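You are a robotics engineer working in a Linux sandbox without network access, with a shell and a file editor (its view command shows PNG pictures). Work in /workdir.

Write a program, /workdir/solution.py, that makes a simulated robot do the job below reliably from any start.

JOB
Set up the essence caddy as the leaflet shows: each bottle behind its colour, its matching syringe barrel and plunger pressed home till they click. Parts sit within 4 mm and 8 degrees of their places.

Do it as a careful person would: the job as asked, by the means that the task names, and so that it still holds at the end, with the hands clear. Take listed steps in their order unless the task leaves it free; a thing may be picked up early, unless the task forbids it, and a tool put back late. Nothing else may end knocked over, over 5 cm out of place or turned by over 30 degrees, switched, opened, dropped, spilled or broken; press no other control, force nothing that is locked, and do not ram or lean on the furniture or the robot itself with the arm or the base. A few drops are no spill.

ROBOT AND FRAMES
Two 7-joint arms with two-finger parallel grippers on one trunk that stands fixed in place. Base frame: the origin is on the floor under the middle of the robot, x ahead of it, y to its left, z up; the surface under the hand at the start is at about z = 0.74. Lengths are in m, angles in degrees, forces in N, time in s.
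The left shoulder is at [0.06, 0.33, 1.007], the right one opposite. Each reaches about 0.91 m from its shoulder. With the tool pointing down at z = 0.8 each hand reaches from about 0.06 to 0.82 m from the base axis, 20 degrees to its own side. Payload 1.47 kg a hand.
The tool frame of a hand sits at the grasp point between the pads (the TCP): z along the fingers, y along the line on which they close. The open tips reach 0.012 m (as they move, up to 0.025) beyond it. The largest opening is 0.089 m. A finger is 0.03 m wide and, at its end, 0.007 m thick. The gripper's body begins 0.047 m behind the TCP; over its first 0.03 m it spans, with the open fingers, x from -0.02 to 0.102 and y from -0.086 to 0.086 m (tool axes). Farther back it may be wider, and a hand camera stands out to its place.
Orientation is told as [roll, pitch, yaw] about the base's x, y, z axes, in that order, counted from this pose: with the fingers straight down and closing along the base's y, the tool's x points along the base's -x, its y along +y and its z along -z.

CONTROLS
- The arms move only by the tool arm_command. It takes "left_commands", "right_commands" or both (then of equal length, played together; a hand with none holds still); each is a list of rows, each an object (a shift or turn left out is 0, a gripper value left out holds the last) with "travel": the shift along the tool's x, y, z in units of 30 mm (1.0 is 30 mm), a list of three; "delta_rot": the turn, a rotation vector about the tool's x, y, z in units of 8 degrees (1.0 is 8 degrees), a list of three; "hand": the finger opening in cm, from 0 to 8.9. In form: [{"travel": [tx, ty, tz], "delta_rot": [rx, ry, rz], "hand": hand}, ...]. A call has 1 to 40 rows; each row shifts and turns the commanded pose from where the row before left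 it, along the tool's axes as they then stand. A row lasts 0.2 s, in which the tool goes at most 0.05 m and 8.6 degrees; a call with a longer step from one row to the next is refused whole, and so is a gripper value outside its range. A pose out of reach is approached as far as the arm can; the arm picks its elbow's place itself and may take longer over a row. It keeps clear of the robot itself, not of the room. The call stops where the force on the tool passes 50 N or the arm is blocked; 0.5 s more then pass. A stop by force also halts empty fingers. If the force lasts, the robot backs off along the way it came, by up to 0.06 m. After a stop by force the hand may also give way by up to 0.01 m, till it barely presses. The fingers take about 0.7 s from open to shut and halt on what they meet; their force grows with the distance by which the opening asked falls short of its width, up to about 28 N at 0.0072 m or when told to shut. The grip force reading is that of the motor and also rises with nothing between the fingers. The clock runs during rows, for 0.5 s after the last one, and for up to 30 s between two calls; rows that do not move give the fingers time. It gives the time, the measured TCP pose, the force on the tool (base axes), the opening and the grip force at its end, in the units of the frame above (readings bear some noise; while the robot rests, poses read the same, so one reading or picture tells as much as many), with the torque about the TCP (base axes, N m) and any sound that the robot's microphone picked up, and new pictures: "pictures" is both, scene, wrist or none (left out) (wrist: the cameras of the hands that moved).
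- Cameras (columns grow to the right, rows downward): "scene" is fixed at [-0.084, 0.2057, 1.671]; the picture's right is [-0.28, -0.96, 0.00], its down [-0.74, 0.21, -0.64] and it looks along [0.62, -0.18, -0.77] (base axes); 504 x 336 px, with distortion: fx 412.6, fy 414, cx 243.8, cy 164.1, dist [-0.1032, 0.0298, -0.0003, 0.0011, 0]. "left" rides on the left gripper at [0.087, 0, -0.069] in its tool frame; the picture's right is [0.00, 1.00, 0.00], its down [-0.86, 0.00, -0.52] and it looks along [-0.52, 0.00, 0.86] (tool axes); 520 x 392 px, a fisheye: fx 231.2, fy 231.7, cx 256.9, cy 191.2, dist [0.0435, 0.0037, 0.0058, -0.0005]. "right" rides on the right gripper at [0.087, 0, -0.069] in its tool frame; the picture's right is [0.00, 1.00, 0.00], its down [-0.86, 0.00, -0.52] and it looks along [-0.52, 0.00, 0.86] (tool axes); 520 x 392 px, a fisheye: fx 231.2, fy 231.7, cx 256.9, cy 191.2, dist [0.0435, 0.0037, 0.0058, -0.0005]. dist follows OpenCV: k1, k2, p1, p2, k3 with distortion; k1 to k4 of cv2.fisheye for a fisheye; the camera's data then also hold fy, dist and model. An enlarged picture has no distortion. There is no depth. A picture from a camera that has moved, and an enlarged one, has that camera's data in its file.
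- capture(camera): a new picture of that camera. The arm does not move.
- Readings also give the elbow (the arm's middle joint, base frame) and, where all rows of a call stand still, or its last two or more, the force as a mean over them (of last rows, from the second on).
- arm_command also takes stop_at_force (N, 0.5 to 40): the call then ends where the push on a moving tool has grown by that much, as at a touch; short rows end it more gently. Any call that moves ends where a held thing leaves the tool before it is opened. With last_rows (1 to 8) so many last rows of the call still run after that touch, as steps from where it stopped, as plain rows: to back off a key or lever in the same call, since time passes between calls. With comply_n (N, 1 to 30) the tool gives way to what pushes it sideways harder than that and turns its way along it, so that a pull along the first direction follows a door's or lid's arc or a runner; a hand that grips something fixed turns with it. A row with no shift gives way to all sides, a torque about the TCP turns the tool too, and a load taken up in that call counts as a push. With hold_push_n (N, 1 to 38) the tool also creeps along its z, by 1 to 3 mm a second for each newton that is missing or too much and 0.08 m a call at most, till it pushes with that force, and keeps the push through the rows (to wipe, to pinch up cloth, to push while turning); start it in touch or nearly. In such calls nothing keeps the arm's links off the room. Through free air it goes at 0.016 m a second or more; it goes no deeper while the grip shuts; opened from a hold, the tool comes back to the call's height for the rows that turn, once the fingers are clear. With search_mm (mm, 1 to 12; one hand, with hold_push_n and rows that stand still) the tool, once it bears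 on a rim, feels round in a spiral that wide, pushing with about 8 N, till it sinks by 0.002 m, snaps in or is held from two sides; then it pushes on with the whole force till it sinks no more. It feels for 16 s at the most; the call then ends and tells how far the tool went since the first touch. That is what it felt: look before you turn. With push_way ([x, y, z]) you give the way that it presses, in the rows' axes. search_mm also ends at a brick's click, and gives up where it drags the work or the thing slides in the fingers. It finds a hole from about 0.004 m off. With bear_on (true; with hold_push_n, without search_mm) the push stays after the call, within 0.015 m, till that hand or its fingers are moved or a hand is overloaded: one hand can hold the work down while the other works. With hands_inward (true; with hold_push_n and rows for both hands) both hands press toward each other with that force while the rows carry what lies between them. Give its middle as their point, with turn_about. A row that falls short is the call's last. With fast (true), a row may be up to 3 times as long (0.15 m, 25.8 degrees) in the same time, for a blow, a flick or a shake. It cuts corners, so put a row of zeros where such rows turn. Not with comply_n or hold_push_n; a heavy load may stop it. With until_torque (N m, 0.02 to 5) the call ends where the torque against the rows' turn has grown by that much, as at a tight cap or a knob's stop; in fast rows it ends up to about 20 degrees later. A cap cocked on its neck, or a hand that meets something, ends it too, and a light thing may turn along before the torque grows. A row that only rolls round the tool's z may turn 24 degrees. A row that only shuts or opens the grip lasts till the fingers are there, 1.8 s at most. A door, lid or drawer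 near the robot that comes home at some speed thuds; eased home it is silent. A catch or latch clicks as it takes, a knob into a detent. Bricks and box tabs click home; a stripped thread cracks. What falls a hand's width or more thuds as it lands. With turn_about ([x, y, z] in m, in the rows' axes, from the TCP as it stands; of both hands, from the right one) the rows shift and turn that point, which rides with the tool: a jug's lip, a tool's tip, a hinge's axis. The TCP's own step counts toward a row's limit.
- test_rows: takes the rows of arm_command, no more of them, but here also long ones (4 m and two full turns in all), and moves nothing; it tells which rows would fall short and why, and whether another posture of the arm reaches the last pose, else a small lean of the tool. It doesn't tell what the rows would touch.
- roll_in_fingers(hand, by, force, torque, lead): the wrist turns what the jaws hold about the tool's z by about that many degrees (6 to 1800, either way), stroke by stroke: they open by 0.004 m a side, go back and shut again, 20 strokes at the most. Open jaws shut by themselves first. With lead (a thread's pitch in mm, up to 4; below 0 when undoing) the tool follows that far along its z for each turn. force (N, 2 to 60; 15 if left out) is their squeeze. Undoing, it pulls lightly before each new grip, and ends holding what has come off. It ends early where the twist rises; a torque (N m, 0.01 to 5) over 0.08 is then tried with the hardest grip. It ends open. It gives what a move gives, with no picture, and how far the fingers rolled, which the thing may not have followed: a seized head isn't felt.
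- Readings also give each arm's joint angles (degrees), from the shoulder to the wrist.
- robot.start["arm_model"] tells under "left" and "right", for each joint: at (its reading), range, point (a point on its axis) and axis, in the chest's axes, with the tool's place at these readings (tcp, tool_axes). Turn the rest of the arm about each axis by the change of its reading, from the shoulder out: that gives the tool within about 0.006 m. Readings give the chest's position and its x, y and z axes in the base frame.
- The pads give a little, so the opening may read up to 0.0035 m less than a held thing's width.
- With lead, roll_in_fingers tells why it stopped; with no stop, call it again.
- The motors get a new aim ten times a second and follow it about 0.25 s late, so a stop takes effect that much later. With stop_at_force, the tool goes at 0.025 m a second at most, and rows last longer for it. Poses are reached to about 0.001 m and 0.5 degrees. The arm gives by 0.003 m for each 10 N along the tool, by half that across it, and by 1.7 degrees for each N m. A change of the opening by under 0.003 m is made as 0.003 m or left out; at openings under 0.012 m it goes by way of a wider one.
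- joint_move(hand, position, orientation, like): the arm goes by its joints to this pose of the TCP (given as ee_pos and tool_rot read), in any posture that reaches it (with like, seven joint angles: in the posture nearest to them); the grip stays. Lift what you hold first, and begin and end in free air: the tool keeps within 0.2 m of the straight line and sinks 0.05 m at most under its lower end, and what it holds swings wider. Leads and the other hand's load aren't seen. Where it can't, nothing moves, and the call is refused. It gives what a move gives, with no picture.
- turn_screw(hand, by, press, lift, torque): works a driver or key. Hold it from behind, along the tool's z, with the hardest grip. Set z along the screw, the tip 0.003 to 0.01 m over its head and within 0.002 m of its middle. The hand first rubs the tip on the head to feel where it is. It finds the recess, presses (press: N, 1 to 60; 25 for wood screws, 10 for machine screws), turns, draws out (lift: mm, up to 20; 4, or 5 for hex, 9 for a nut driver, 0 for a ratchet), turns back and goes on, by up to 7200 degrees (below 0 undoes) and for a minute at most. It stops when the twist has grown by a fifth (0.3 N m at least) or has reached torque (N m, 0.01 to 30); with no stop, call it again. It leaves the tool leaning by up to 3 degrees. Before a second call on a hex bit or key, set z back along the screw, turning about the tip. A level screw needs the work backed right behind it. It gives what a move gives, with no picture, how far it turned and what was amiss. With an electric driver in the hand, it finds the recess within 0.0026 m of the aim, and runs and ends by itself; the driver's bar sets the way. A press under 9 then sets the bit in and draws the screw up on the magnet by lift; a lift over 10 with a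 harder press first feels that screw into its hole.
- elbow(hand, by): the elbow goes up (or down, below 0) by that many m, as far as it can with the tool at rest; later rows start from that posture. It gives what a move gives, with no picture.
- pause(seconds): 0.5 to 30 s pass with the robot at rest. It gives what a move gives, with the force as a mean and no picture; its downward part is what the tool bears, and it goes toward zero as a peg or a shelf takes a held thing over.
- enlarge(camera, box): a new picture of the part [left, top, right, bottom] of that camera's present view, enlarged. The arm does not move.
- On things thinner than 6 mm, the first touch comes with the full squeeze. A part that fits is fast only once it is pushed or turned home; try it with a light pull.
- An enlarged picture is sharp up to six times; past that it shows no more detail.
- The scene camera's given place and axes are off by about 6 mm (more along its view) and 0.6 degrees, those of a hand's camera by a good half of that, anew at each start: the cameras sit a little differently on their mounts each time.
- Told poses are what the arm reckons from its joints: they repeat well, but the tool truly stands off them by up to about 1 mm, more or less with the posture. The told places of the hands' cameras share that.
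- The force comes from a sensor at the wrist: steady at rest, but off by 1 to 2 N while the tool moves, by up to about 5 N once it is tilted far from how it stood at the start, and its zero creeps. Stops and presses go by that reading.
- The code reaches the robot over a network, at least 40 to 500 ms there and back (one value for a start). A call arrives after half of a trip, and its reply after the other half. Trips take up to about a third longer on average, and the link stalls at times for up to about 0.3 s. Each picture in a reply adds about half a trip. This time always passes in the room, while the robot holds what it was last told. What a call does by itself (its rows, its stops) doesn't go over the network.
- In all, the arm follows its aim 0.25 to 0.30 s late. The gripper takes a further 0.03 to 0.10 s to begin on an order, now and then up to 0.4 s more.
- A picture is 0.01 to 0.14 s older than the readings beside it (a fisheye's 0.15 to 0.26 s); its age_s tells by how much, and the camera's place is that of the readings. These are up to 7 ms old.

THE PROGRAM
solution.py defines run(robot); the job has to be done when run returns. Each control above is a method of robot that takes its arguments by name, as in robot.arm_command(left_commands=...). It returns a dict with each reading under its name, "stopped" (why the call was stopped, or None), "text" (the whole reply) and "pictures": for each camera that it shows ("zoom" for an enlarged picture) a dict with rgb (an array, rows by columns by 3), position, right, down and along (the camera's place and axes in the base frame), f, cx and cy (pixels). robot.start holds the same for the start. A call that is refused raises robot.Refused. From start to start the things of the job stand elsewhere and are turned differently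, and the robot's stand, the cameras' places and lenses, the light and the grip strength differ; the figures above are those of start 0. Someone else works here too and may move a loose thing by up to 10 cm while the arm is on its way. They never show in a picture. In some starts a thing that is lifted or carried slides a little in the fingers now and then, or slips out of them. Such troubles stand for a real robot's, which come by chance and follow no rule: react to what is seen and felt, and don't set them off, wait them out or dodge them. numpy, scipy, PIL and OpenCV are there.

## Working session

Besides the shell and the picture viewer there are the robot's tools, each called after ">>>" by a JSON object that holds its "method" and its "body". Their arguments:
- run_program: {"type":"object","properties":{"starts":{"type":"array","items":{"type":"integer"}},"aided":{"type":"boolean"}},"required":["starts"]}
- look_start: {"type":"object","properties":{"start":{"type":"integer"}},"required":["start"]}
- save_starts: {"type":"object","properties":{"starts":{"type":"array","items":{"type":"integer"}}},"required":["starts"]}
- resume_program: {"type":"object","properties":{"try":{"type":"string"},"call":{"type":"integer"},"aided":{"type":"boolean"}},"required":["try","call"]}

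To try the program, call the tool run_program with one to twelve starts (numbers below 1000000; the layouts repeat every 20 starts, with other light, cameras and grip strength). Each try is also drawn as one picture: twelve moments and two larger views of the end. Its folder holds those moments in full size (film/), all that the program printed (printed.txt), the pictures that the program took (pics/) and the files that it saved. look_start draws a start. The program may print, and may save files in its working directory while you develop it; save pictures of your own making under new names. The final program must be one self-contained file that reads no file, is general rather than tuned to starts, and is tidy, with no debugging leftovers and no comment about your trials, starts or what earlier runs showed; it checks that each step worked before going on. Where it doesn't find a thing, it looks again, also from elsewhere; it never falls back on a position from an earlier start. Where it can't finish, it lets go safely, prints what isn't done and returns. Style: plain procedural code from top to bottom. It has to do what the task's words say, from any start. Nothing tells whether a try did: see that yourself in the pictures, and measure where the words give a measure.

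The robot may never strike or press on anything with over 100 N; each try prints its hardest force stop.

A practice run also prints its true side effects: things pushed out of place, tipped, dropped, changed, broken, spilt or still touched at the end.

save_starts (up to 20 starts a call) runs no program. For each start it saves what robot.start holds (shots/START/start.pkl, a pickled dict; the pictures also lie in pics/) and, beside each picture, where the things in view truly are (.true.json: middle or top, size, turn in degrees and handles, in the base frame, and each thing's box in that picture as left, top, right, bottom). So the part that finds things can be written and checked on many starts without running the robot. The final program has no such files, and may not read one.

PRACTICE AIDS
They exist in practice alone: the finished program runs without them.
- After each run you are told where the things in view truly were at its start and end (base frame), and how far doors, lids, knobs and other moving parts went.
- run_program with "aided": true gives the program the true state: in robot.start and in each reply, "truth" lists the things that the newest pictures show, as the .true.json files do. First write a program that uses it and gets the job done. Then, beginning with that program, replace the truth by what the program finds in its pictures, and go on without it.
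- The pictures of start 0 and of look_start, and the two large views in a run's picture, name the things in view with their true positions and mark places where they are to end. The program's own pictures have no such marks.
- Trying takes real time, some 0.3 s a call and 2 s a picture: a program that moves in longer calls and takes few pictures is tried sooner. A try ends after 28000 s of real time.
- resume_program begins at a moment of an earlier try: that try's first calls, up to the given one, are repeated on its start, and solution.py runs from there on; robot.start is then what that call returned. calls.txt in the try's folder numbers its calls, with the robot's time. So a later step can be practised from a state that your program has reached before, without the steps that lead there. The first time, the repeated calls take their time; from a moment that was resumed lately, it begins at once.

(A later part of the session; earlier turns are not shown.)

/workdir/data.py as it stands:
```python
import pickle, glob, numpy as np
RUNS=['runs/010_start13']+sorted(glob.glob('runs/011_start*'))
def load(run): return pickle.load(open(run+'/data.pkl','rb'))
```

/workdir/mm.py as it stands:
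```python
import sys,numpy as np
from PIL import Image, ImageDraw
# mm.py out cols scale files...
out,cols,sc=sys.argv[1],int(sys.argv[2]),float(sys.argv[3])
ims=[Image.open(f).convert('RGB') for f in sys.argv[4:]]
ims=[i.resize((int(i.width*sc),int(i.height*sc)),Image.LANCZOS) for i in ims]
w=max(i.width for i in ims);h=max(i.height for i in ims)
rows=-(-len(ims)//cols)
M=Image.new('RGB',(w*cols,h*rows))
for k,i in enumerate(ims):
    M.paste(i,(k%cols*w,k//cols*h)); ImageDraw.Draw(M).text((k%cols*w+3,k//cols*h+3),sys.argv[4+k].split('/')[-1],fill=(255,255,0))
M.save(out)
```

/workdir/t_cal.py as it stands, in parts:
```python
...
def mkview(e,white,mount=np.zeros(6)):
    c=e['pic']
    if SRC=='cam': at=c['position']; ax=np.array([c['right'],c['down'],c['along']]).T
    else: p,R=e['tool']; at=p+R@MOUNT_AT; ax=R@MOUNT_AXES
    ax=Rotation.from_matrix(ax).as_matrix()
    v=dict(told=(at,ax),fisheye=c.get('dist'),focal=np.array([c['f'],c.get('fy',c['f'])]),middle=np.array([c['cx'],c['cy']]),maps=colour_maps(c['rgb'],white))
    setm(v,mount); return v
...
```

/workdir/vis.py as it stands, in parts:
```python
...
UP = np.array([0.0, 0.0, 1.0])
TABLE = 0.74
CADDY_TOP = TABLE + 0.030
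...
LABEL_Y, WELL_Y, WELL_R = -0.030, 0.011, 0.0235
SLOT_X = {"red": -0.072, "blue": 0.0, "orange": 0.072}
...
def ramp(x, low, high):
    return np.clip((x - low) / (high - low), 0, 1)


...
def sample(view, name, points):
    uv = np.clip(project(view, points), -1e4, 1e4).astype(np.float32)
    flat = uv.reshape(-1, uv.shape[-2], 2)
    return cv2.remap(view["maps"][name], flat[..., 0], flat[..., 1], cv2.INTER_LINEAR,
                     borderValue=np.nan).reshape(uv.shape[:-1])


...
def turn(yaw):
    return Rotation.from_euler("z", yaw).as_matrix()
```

```bash
cd /workdir && ls runs/004_start9/pics/*.png runs/005_start9/pics/*.png runs/009_start9/pics/*.png | tr '\n' ' '; python3 mm.py a.png 4 0.75 runs/004_start9/pics/012_zoom.png runs/005_start9/pics/*zoom.png runs/009_start9/pics/*zoom.png
```

```text
runs/004_start9/pics/000_left.png runs/004_start9/pics/000_right.png runs/004_start9/pics/000_scene.png runs/004_start9/pics/001_right.png runs/004_start9/pics/002_right.png runs/004_start9/pics/003_zoom.png runs/004_start9/pics/004_right.png runs/004_start9/pics/005_zoom.png runs/004_start9/pics/006_left.png runs/004_start9/pics/007_left.png runs/004_start9/pics/008_zoom.png runs/004_start9/pics/009_left.png runs/004_start9/pics/011_left.png runs/004_start9/pics/012_zoom.png runs/004_start9/pics/014_right.png runs/004_start9/pics/014_scene.png runs/004_start9/pics/015_right.png runs/004_start9/pics/016_right.png runs/004_start9/pics/017_right.png runs/004_start9/pics/018_zoom.png runs/004_start9/pics/021_left.png runs/004_start9/pics/021_scene.png runs/004_start9/pics/022_left.png runs/004_start9/pics/023_zoom.png runs/004_start9/pics/024_left.png runs/004_start9/pics/025_zoom.png runs/004_start9/pics/026_left.png runs/004_start9/pics/027_zoom.png runs/004_start9/pics/028_left.png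 runs/004_start9/pics/029_zoom.png runs/005_start9/pics/000_left.png runs/005_start9/pics/000_right.png runs/005_start9/pics/000_scene.png runs/005_start9/pics/009_left.png runs/005_start9/pics/010_zoom.png runs/005_start9/pics/011_left.png runs/005_start9/pics/014_left.png runs/005_start9/pics/021_left.png runs/005_start9/pics/023_zoom.png runs/005_start9/pics/024_left.png runs/005_start9/pics/026_left.png runs/005_start9/pics/035_left.png runs/005_start9/pics/036_zoom.png runs/005_start9/pics/037_left.png runs/005_start9/pics/040_left.png runs/005_start9/pics/051_right.png runs/005_start9/pics/052_zoom.png runs/005_start9/pics/053_zoom.png runs/005_start9/pics/054_right.png runs/005_start9/pics/055_right.png runs/005_start9/pics/057_right.png runs/005_start9/pics/058_right.png runs/005_start9/pics/060_right.png runs/005_start9/pics/070_right.png runs/005_start9/pics/071_zoom.png runs/005_start9/pics/072_zoom.png runs/005_start9/pics/073_right.png runs/005_start9/pics/074_right.png runs/005_start9/pics/076_right.png runs/005_start9/pics/077_right.png runs/005_start9/pics/079_right.png runs/005_start9/pics/089_right.png runs/005_start9/pics/090_zoom.png runs/005_start9/pics/091_zoom.png runs/005_start9/pics/092_right.png runs/005_start9/pics/093_right.png runs/005_start9/pics/095_right.png runs/005_start9/pics/096_right.png runs/005_start9/pics/098_right.png runs/009_start9/pics/089_right.png runs/009_start9/pics/090_right.png runs/009_start9/pics/091_right.png runs/009_start9/pics/092_zoom.png runs/009_start9/pics/101_right.png runs/009_start9/pics/102_zoom.png runs/009_start9/pics/103_zoom.png runs/009_start9/pics/104_right.png runs/009_start9/pics/107_right.png runs/009_start9/pics/108_zoom.png runs/009_start9/pics/110_right.png runs/009_start9/pics/111_right.png runs/009_start9/pics/113_right.png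 runs/009_start9/pics/114_right.png runs/009_start9/pics/115_zoom.png runs/009_start9/pics/123_right.png runs/009_start9/pics/124_zoom.png runs/009_start9/pics/125_zoom.png runs/009_start9/pics/126_right.png runs/009_start9/pics/128_right.png runs/009_start9/pics/130_right.png runs/009_start9/pics/132_right.png runs/009_start9/pics/133_zoom.png runs/009_start9/pics/135_right.png runs/009_start9/pics/136_right.png runs/009_start9/pics/138_right.png runs/009_start9/pics/139_right.png runs/009_start9/pics/140_zoom.png runs/009_start9/pics/148_right.png runs/009_start9/pics/149_zoom.png runs/009_start9/pics/150_zoom.png runs/009_start9/pics/151_right.png runs/009_start9/pics/152_right.png runs/009_start9/pics/154_right.png runs/009_start9/pics/156_right.png runs/009_start9/pics/157_zoom.png runs/009_start9/pics/159_right.png runs/009_start9/pics/160_right.png runs/009_start9/pics/162_right.png 
```

View /workdir/a.png

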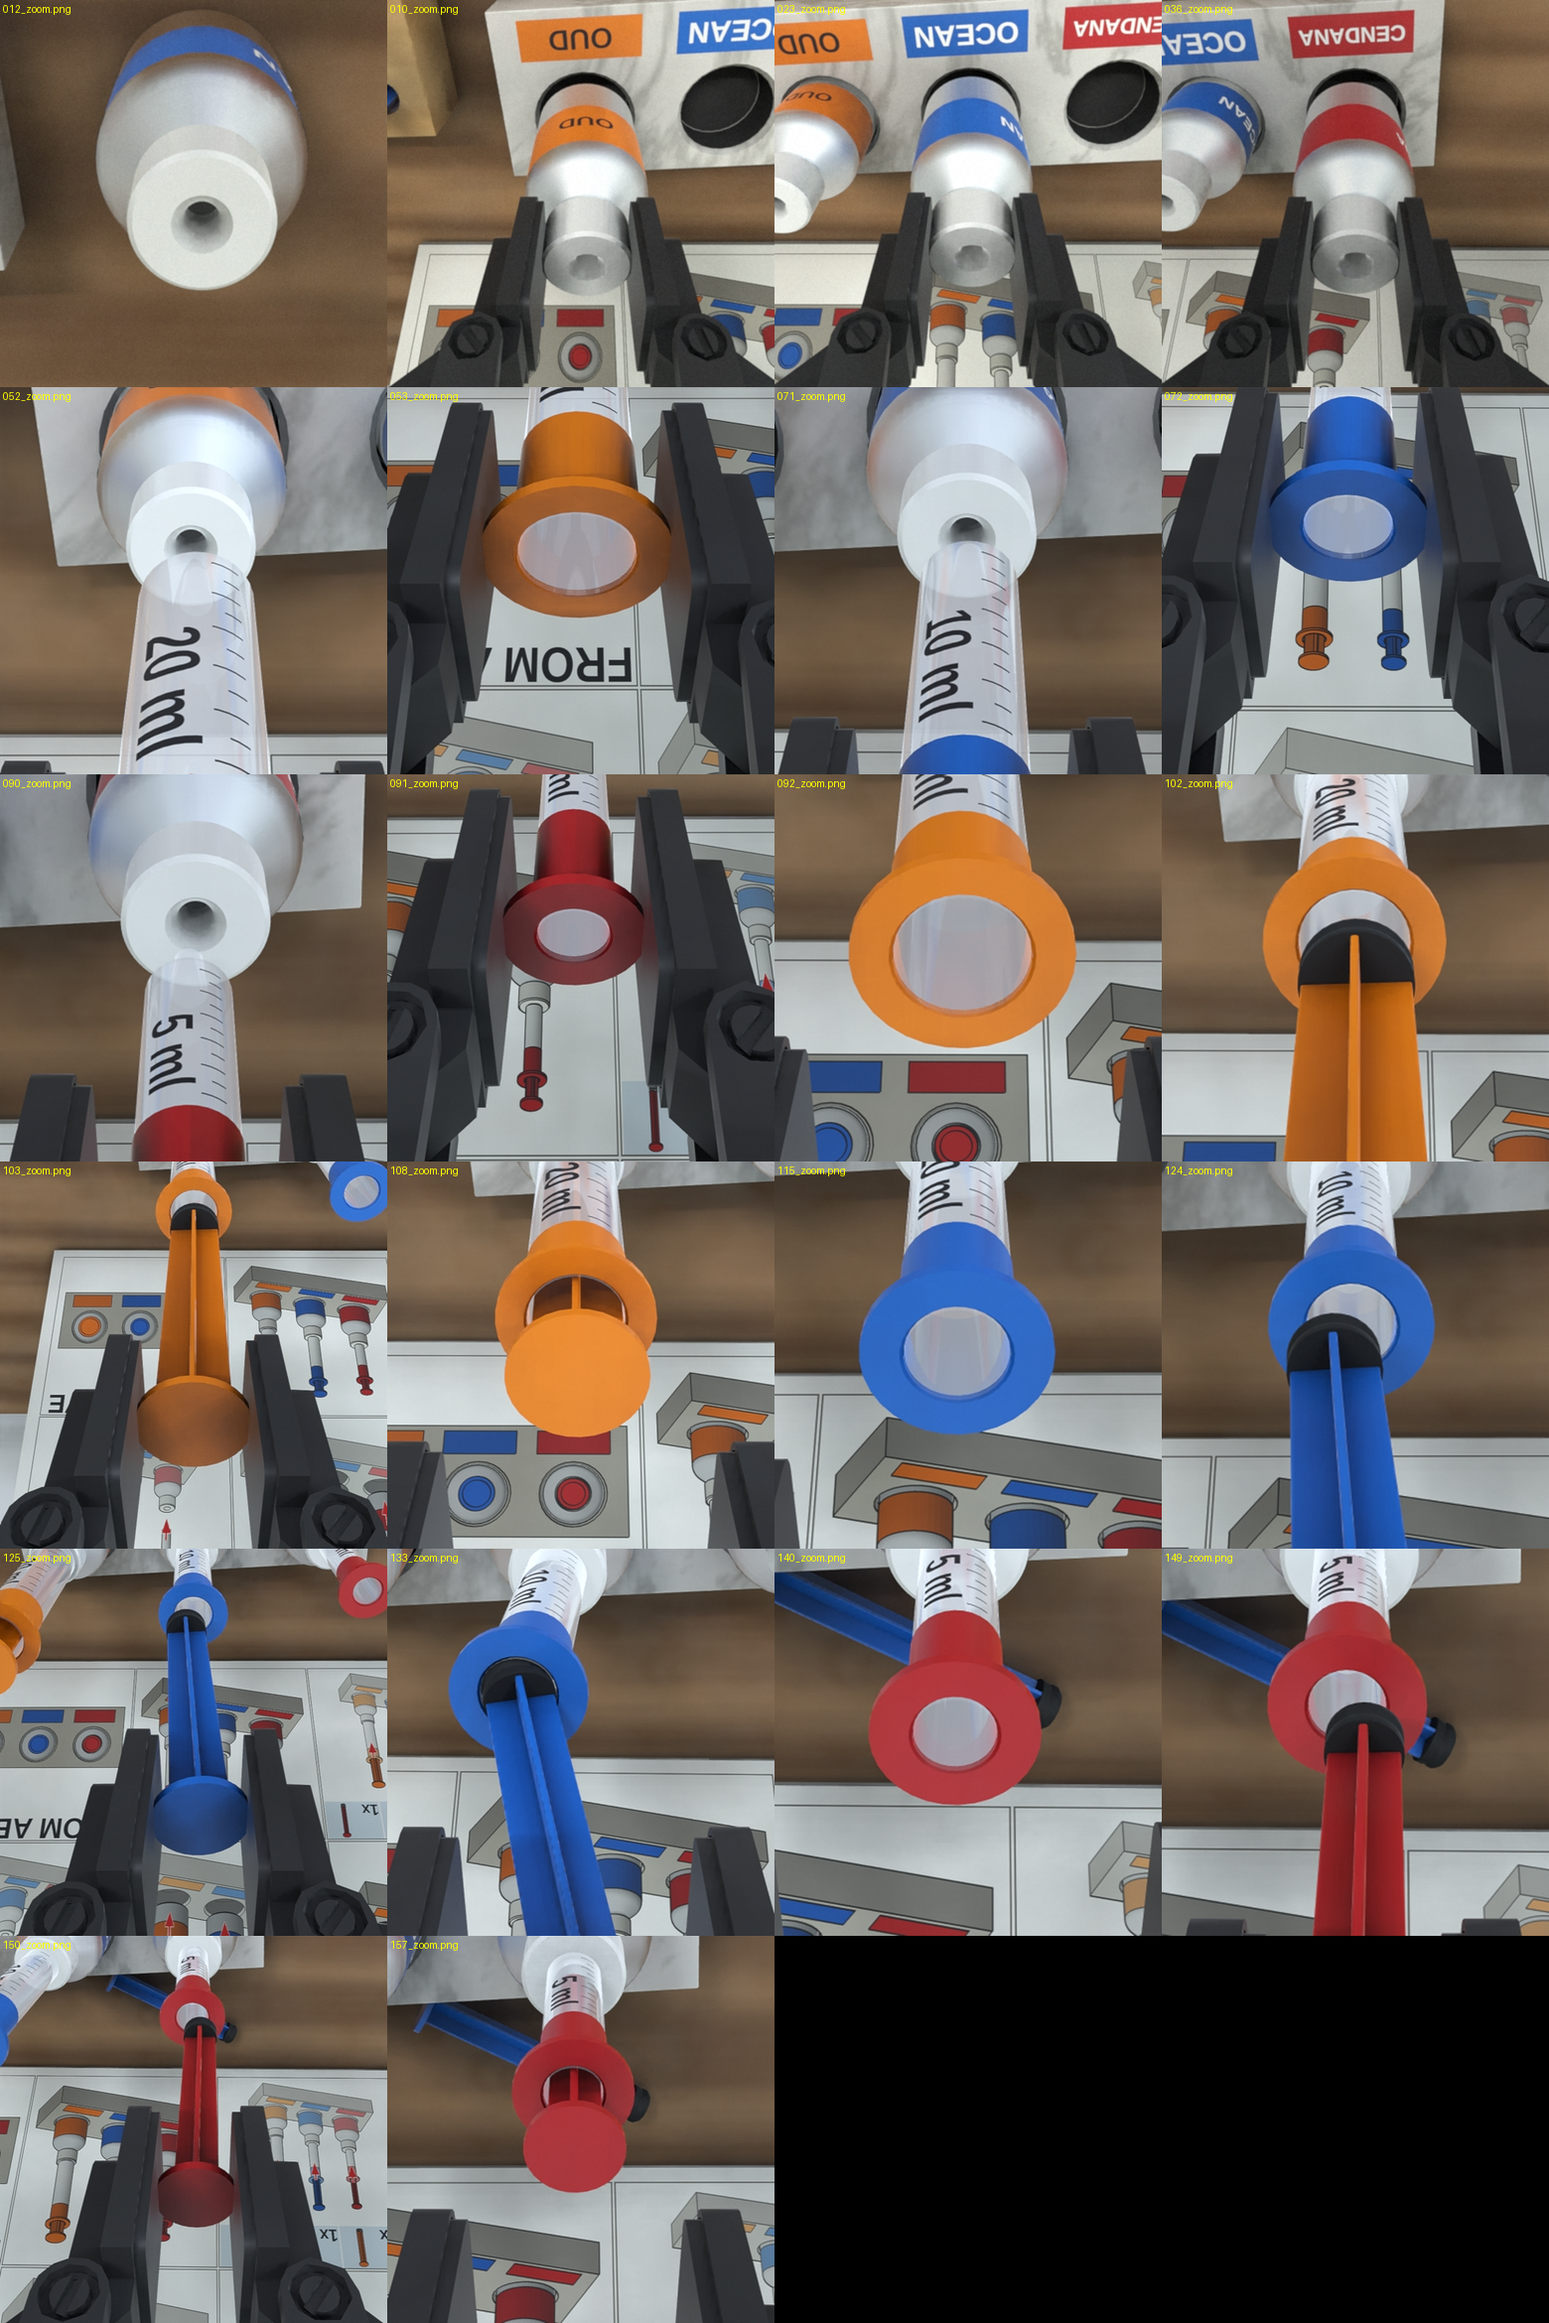

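```bash
cd /workdir && cat >> vis.py <<'EOF'


COLOURS = ("orange", "blue", "red")
# radius of the top, length
SIZE = {("bottle", "red"): (0.013, 0.088), ("bottle", "blue"): (0.013, 0.088), ("bottle", "orange"): (0.013, 0.088),
        ("barrel", "red"): (0.0118, 0.072), ("barrel", "blue"): (0.0133, 0.088), ("barrel", "orange"): (0.0155, 0.100),
        ("plunger", "red"): (0.009, 0.078), ("plunger", "blue"): (0.0105, 0.094), ("plunger", "orange"): (0.013, 0.106)}
BORE = {"red": 0.006, "blue": 0.0075, "orange": 0.0095}
STORE_FOOT = {"bottle": TABLE, "barrel": TABLE + 0.006, "plunger": TABLE + 0.006}


def plane_grid(middle, half, step):
    xs = np.arange(-half[0], half[0] + step / 2, step)
    ys = np.arange(-half[1], half[1] + step / 2, step)
    return np.stack(np.meshgrid(xs, ys, [0.0], indexing="ij"), axis=-1)[:, :, 0] + middle


def flatten(view, name, grid):
    return np.nan_to_num(sample(view, name, grid))


def ring_mean(image, inner, outer, step):
    cells = int(outer / step) + 1
    radius = np.hypot(*np.mgrid[-cells:cells + 1, -cells:cells + 1]) * step
    kernel = ((radius >= inner) & (radius <= outer)).astype(np.float32)
    return cv2.filter2D(image, -1, kernel / kernel.sum())


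def top_score(view, part, grid, step):
    kind, colour = part
    radius = SIZE[part][0]
    if kind == "bottle":
        light = flatten(view, "light", grid)
        cap = ring_mean(light, 0.007, 0.011, step)
        hole = ramp(cap - ring_mean(light, 0, 0.003, step), 0, 0.6)
        white = ring_mean(flatten(view, "plain", grid) * ramp(light, 4.2, 4.7), 0.007, 0.013, step)
        return hole * white ** 2
    tint = flatten(view, colour, grid)
    alone = 1 - ring_mean(tint, radius + 0.002, radius + 0.005, step)
    if kind == "barrel":
        bore = BORE[colour]
        return ring_mean(tint, bore + 0.001, radius - 0.001, step) ** 2 * alone * (1 - ring_mean(tint, 0, bore - 0.002, step))
    return ring_mean(tint, 0, radius - 0.001, step) ** 2 * ring_mean(tint, 0, 0.004, step) * alone ** 2


def band_score(view, colour, tops):
    toward = (view["at"] - tops) * [1, 1, 0]
    toward /= np.linalg.norm(toward, axis=-1, keepdims=True) + 1e-9
    across = np.cross(UP, toward)
    return np.mean([flatten(view, colour, tops - depth * UP + 0.0225 * (np.cos(a) * toward + np.sin(a) * across))
                    for depth in (0.046, 0.056) for a in (-0.7, 0, 0.7)], axis=0)


def peaks(score, grid, count, least):
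    found = []
    score = score.copy()
    while len(found) < count and score.max() > least:
        place = grid[np.unravel_index(score.argmax(), score.shape)]
        found.append((score.max(), place))
        score[np.linalg.norm(grid - place, axis=-1) < 0.025] = 0
    return found


def agree(scores):
    """Best counts a little, what a second view confirms counts in full."""
    ranked = np.sort([cv2.dilate(s.astype(np.float32), np.ones((3, 3))) for s in scores] + [np.zeros_like(scores[0])], axis=0)
    return np.sqrt(np.maximum(ranked[-1] * (0.1 * ranked[-1] + 0.9 * ranked[-2]), 0)) + 0.05 * np.mean(scores, axis=0)


def spot_part(views, part, middle, half):
    step = 0.002
    grid = plane_grid([middle[0], middle[1], STORE_FOOT[part[0]] + SIZE[part][1]], half, step)
    score = agree([top_score(view, part, grid, step) for view in views])
    if part[0] == "bottle":
        score = np.sqrt(score * agree([band_score(view, part[1], grid) for view in views]))
    return peaks(score, grid, 3, 0.05)


def spot_caddy(views, middle, half):
    step = 0.004
    grid = plane_grid([middle[0], middle[1], CADDY_TOP], half, step)
    best = (0, None)
    for view in views:
        flat = {name: cv2.blur(flatten(view, name, grid), (3, 3)) for name in view["maps"]}
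        for yaw in np.radians(np.arange(0, 360, 4)):
            def at(name, x, y):
                cells = np.round(turn(yaw) @ [x, y, 0] / step).astype(int)
                return np.roll(flat[name], -cells[:2], axis=(0, 1))
            marble = (at("light", -0.036, WELL_Y) + at("light", 0.036, WELL_Y)) / 2
            score = at("plain", -0.036, WELL_Y) + at("plain", 0.036, WELL_Y)
            for colour, x in SLOT_X.items():
                label = sum(at(colour, x + dx, LABEL_Y) for dx in (-0.02, 0, 0.02)) / 3
                score = score * (0.1 + label) * (0.3 + 0.7 * ramp(marble - at("light", x, WELL_Y), 0.3, 1.1))
            if score.max() > best[0]:
                best = (score.max(), np.r_[grid[np.unravel_index(score.argmax(), score.shape)][:2], yaw])
    return best
EOF
cat > t_spot.py <<'EOF'
import sys,pickle,time; sys.argv=['','tool']
from t_cal import *
CAL=pickle.load(open('cal_tool.pkl','rb'))
NAME={'bottle':'essence bottle','barrel':'syringe barrel','plunger':'syringe plunger'}
for run in RUNS:
    D=load(run);T=D['truth'];t=T['marble essence caddy']
    V={h:[mkview(e,CAL[run,h][1],CAL[run,h][0]) for e in D['log'] if e['hand']==h and e['tag']=='survey'] for h in ('left','right')}
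    s=''
    for v in V['left']+V['right']:
        t0=time.time(); sc,c=spot_caddy([v],(0.5,0.05),(0.45,0.5)); s+=' %.2f(%d,%d)'%(sc,np.linalg.norm(c[:2]-t['centre'][:2])*1000,(np.degrees(c[2])-t['yaw']+180)%360-180)
    print(run,s,'%.1fs'%(time.time()-t0))
    for kind in NAME:
        s='';t0=time.time()
        for k in COLOURS:
            n=k+' '+NAME[kind]
            pk=spot_part(V['left' if kind=='bottle' else 'right'],(kind,k),(0.55,0.25 if kind=='bottle' else -0.15),(0.45,0.45))
            s+=' | '+' '.join('%.2f(%d)'%(sc,np.linalg.norm(p[:2]-T[n]['centre'][:2])*1000) for sc,p in pk)
        print('   ',kind,s,'%.1fs'%(time.time()-t0))
EOF
python3 t_spot.py
```

```text
runs/010_start13  0.54(1,1) 0.69(5,-3) 0.44(1,1) 0.60(4,1) 0.30(1,-3) 0.1s
    bottle  | 0.32(402) 0.30(368) 0.25(396) | 0.52(217) 0.47(7) 0.33(242) | 0.97(2) 0.54(251) 0.40(271) 1.9s
    barrel  | 0.51(2) 0.09(94) 0.08(95) | 0.66(0) 0.11(213) 0.10(372) | 0.87(1) 0.15(200) 0.12(264) 0.3s
    plunger  | 0.68(1) 0.07(194) 0.07(91) | 0.96(1) 0.17(298) 0.10(283) | 0.99(2) 0.25(357) 0.17(277) 0.3s
runs/011_start20  0.34(1,2) 0.49(1,2) 0.24(4,-2) 0.77(1,-2) 0.33(4,-2) 0.2s
    bottle  | 0.83(1) 0.26(559) 0.25(358) | 0.71(1) 0.47(266) 0.30(293) | 0.90(1) 0.47(289) 0.36(111) 2.2s
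    barrel  | 0.28(3) 0.10(424) 0.09(97) | 0.76(2) 0.10(410) 0.08(109) | 0.81(3) 0.12(193) 0.11(301) 0.3s
    plunger  | 0.64(2) 0.15(453) 0.12(429) | 0.93(3) 0.16(297) 0.11(289) | 0.98(1) 0.29(351) 0.18(234) 0.2s
runs/011_start24  0.29(3,1) 0.43(3,1) 0.29(3,1) 0.39(2,1) 0.29(2,1) 0.1s
    bottle  | 0.65(1) 0.40(536) 0.32(251) | 0.51(4) 0.44(224) 0.36(344) | 0.96(3) 0.49(287) 0.45(373) 2.0s
    barrel  | 0.52(1) 0.10(366) 0.09(89) | 0.45(0) 0.10(385) 0.07(97) | 0.74(2) 0.16(117) 0.13(209) 0.3s
    plunger  | 0.66(3) 0.17(474) 0.16(442) | 0.89(0) 0.14(311) 0.11(286) | 0.95(1) 0.24(397) 0.20(441) 0.2s
runs/011_start26  0.03(4,-2) 0.08(2,-2) 0.53(2,-2) 0.05(4,2) 0.25(6,-2) 0.2s
    bottle  | 0.60(4) 0.12(451) 0.11(289) | 0.86(2) 0.34(244) 0.25(387) | 0.88(3) 0.41(252) 0.40(351) 1.8s
    barrel  | 0.11(107) 0.10(349) | 0.37(3) 0.09(385) 0.08(101) | 0.51(4) 0.10(56) 0.3s
    plunger  | 0.17(418) 0.16(451) 0.15(7) | 0.29(4) 0.17(274) 0.16(300) | 0.82(2) 0.20(408) 0.18(40) 0.3s
runs/011_start27  0.18(4,-1) 0.03(8,7) 0.46(4,-1) 0.35(5,-1) 0.17(3,-1) 0.1s
    bottle  | 0.88(3) 0.09(485) 0.08(472) | 0.85(1) 0.18(292) 0.15(339) | 0.92(2) 0.38(290) 0.32(318) 1.9s
    barrel  | 0.10(410) 0.08(4) 0.06(123) | 0.20(2) 0.10(417) 0.07(101) | 0.26(3) 0.12(272) 0.11(546) 0.3s
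    plunger  | 0.54(5) 0.16(470) 0.13(439) | 0.91(3) 0.14(292) 0.12(322) | 0.89(2) 0.22(316) 0.19(533) 0.3s
runs/011_start30  0.01(370,4) 0.04(3,0) 0.14(3,0) 0.02(324,4) 0.09(0,0) 0.1s
    bottle  | 0.65(1) 0.15(611) 0.10(624) | 0.43(2) 0.24(247) 0.19(394) | 0.98(3) 0.37(491) 0.31(243) 1.9s
    barrel  | 0.12(121) 0.08(419) | 0.35(1) 0.10(398) | 0.47(1) 0.09(351) 0.08(356) 0.3s
    plunger  | 0.15(24) 0.13(456) 0.13(485) | 0.22(2) 0.18(300) 0.15(114) | 0.28(1) 0.23(341) 0.21(59) 0.3s
runs/011_start35  0.01(344,8) 0.13(4,0) 0.29(1,-4) 0.03(380,80) 0.06(8,0) 0.1s
    bottle  | 0.95(4) 0.21(660) 0.20(638) | 0.47(5) 0.36(460) 0.31(212) | 0.94(4) 0.37(453) 0.34(279) 1.8s
    barrel  | 0.09(124) 0.08(7) 0.07(101) | 0.09(4) 0.09(382) 0.08(92) | 0.58(4) 0.08(366) 0.08(248) 0.3s
    plunger  | 0.60(2) 0.13(28) 0.06(85) | 0.82(3) 0.09(275) 0.08(299) | 0.86(3) 0.20(48) 0.17(358) 0.2s
runs/011_start38  0.50(2,-3) 0.65(6,-3) 0.36(8,1) 0.84(2,1) 0.62(2,1) 0.1s
    bottle  | 0.92(5) 0.25(356) 0.22(342) | 0.79(5) 0.48(235) 0.31(238) | 0.88(4) 0.51(243) 0.42(263) 1.9s
    barrel  | 0.54(1) 0.09(89) 0.09(375) | 0.83(1) 0.13(95) 0.11(198) | 0.83(1) 0.13(270) 0.12(46) 0.3s
    plunger  | 0.58(5) 0.17(476) 0.15(29) | 0.78(2) 0.16(319) 0.13(189) | 0.80(2) 0.33(173) 0.31(154) 0.3s
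runs/011_start8  0.40(1,-1) 0.39(1,-1) 0.26(1,-1) 0.69(1,-1) 0.52(2,-1) 0.1s
    bottle  | 0.53(1) 0.33(589) 0.22(415) | 0.40(230) 0.33(1) 0.26(234) | 0.84(1) 0.48(271) 0.32(287) 1.8s
    barrel  | 0.63(0) 0.10(92) 0.09(117) | 0.67(0) 0.12(217) 0.10(362) | 0.80(1) 0.14(249) 0.13(216) 0.3s
    plunger  | 0.63(1) 0.18(485) 0.13(510) | 0.96(0) 0.15(288) 0.11(264) | 0.89(1) 0.29(412) 0.25(284) 0.3s
```

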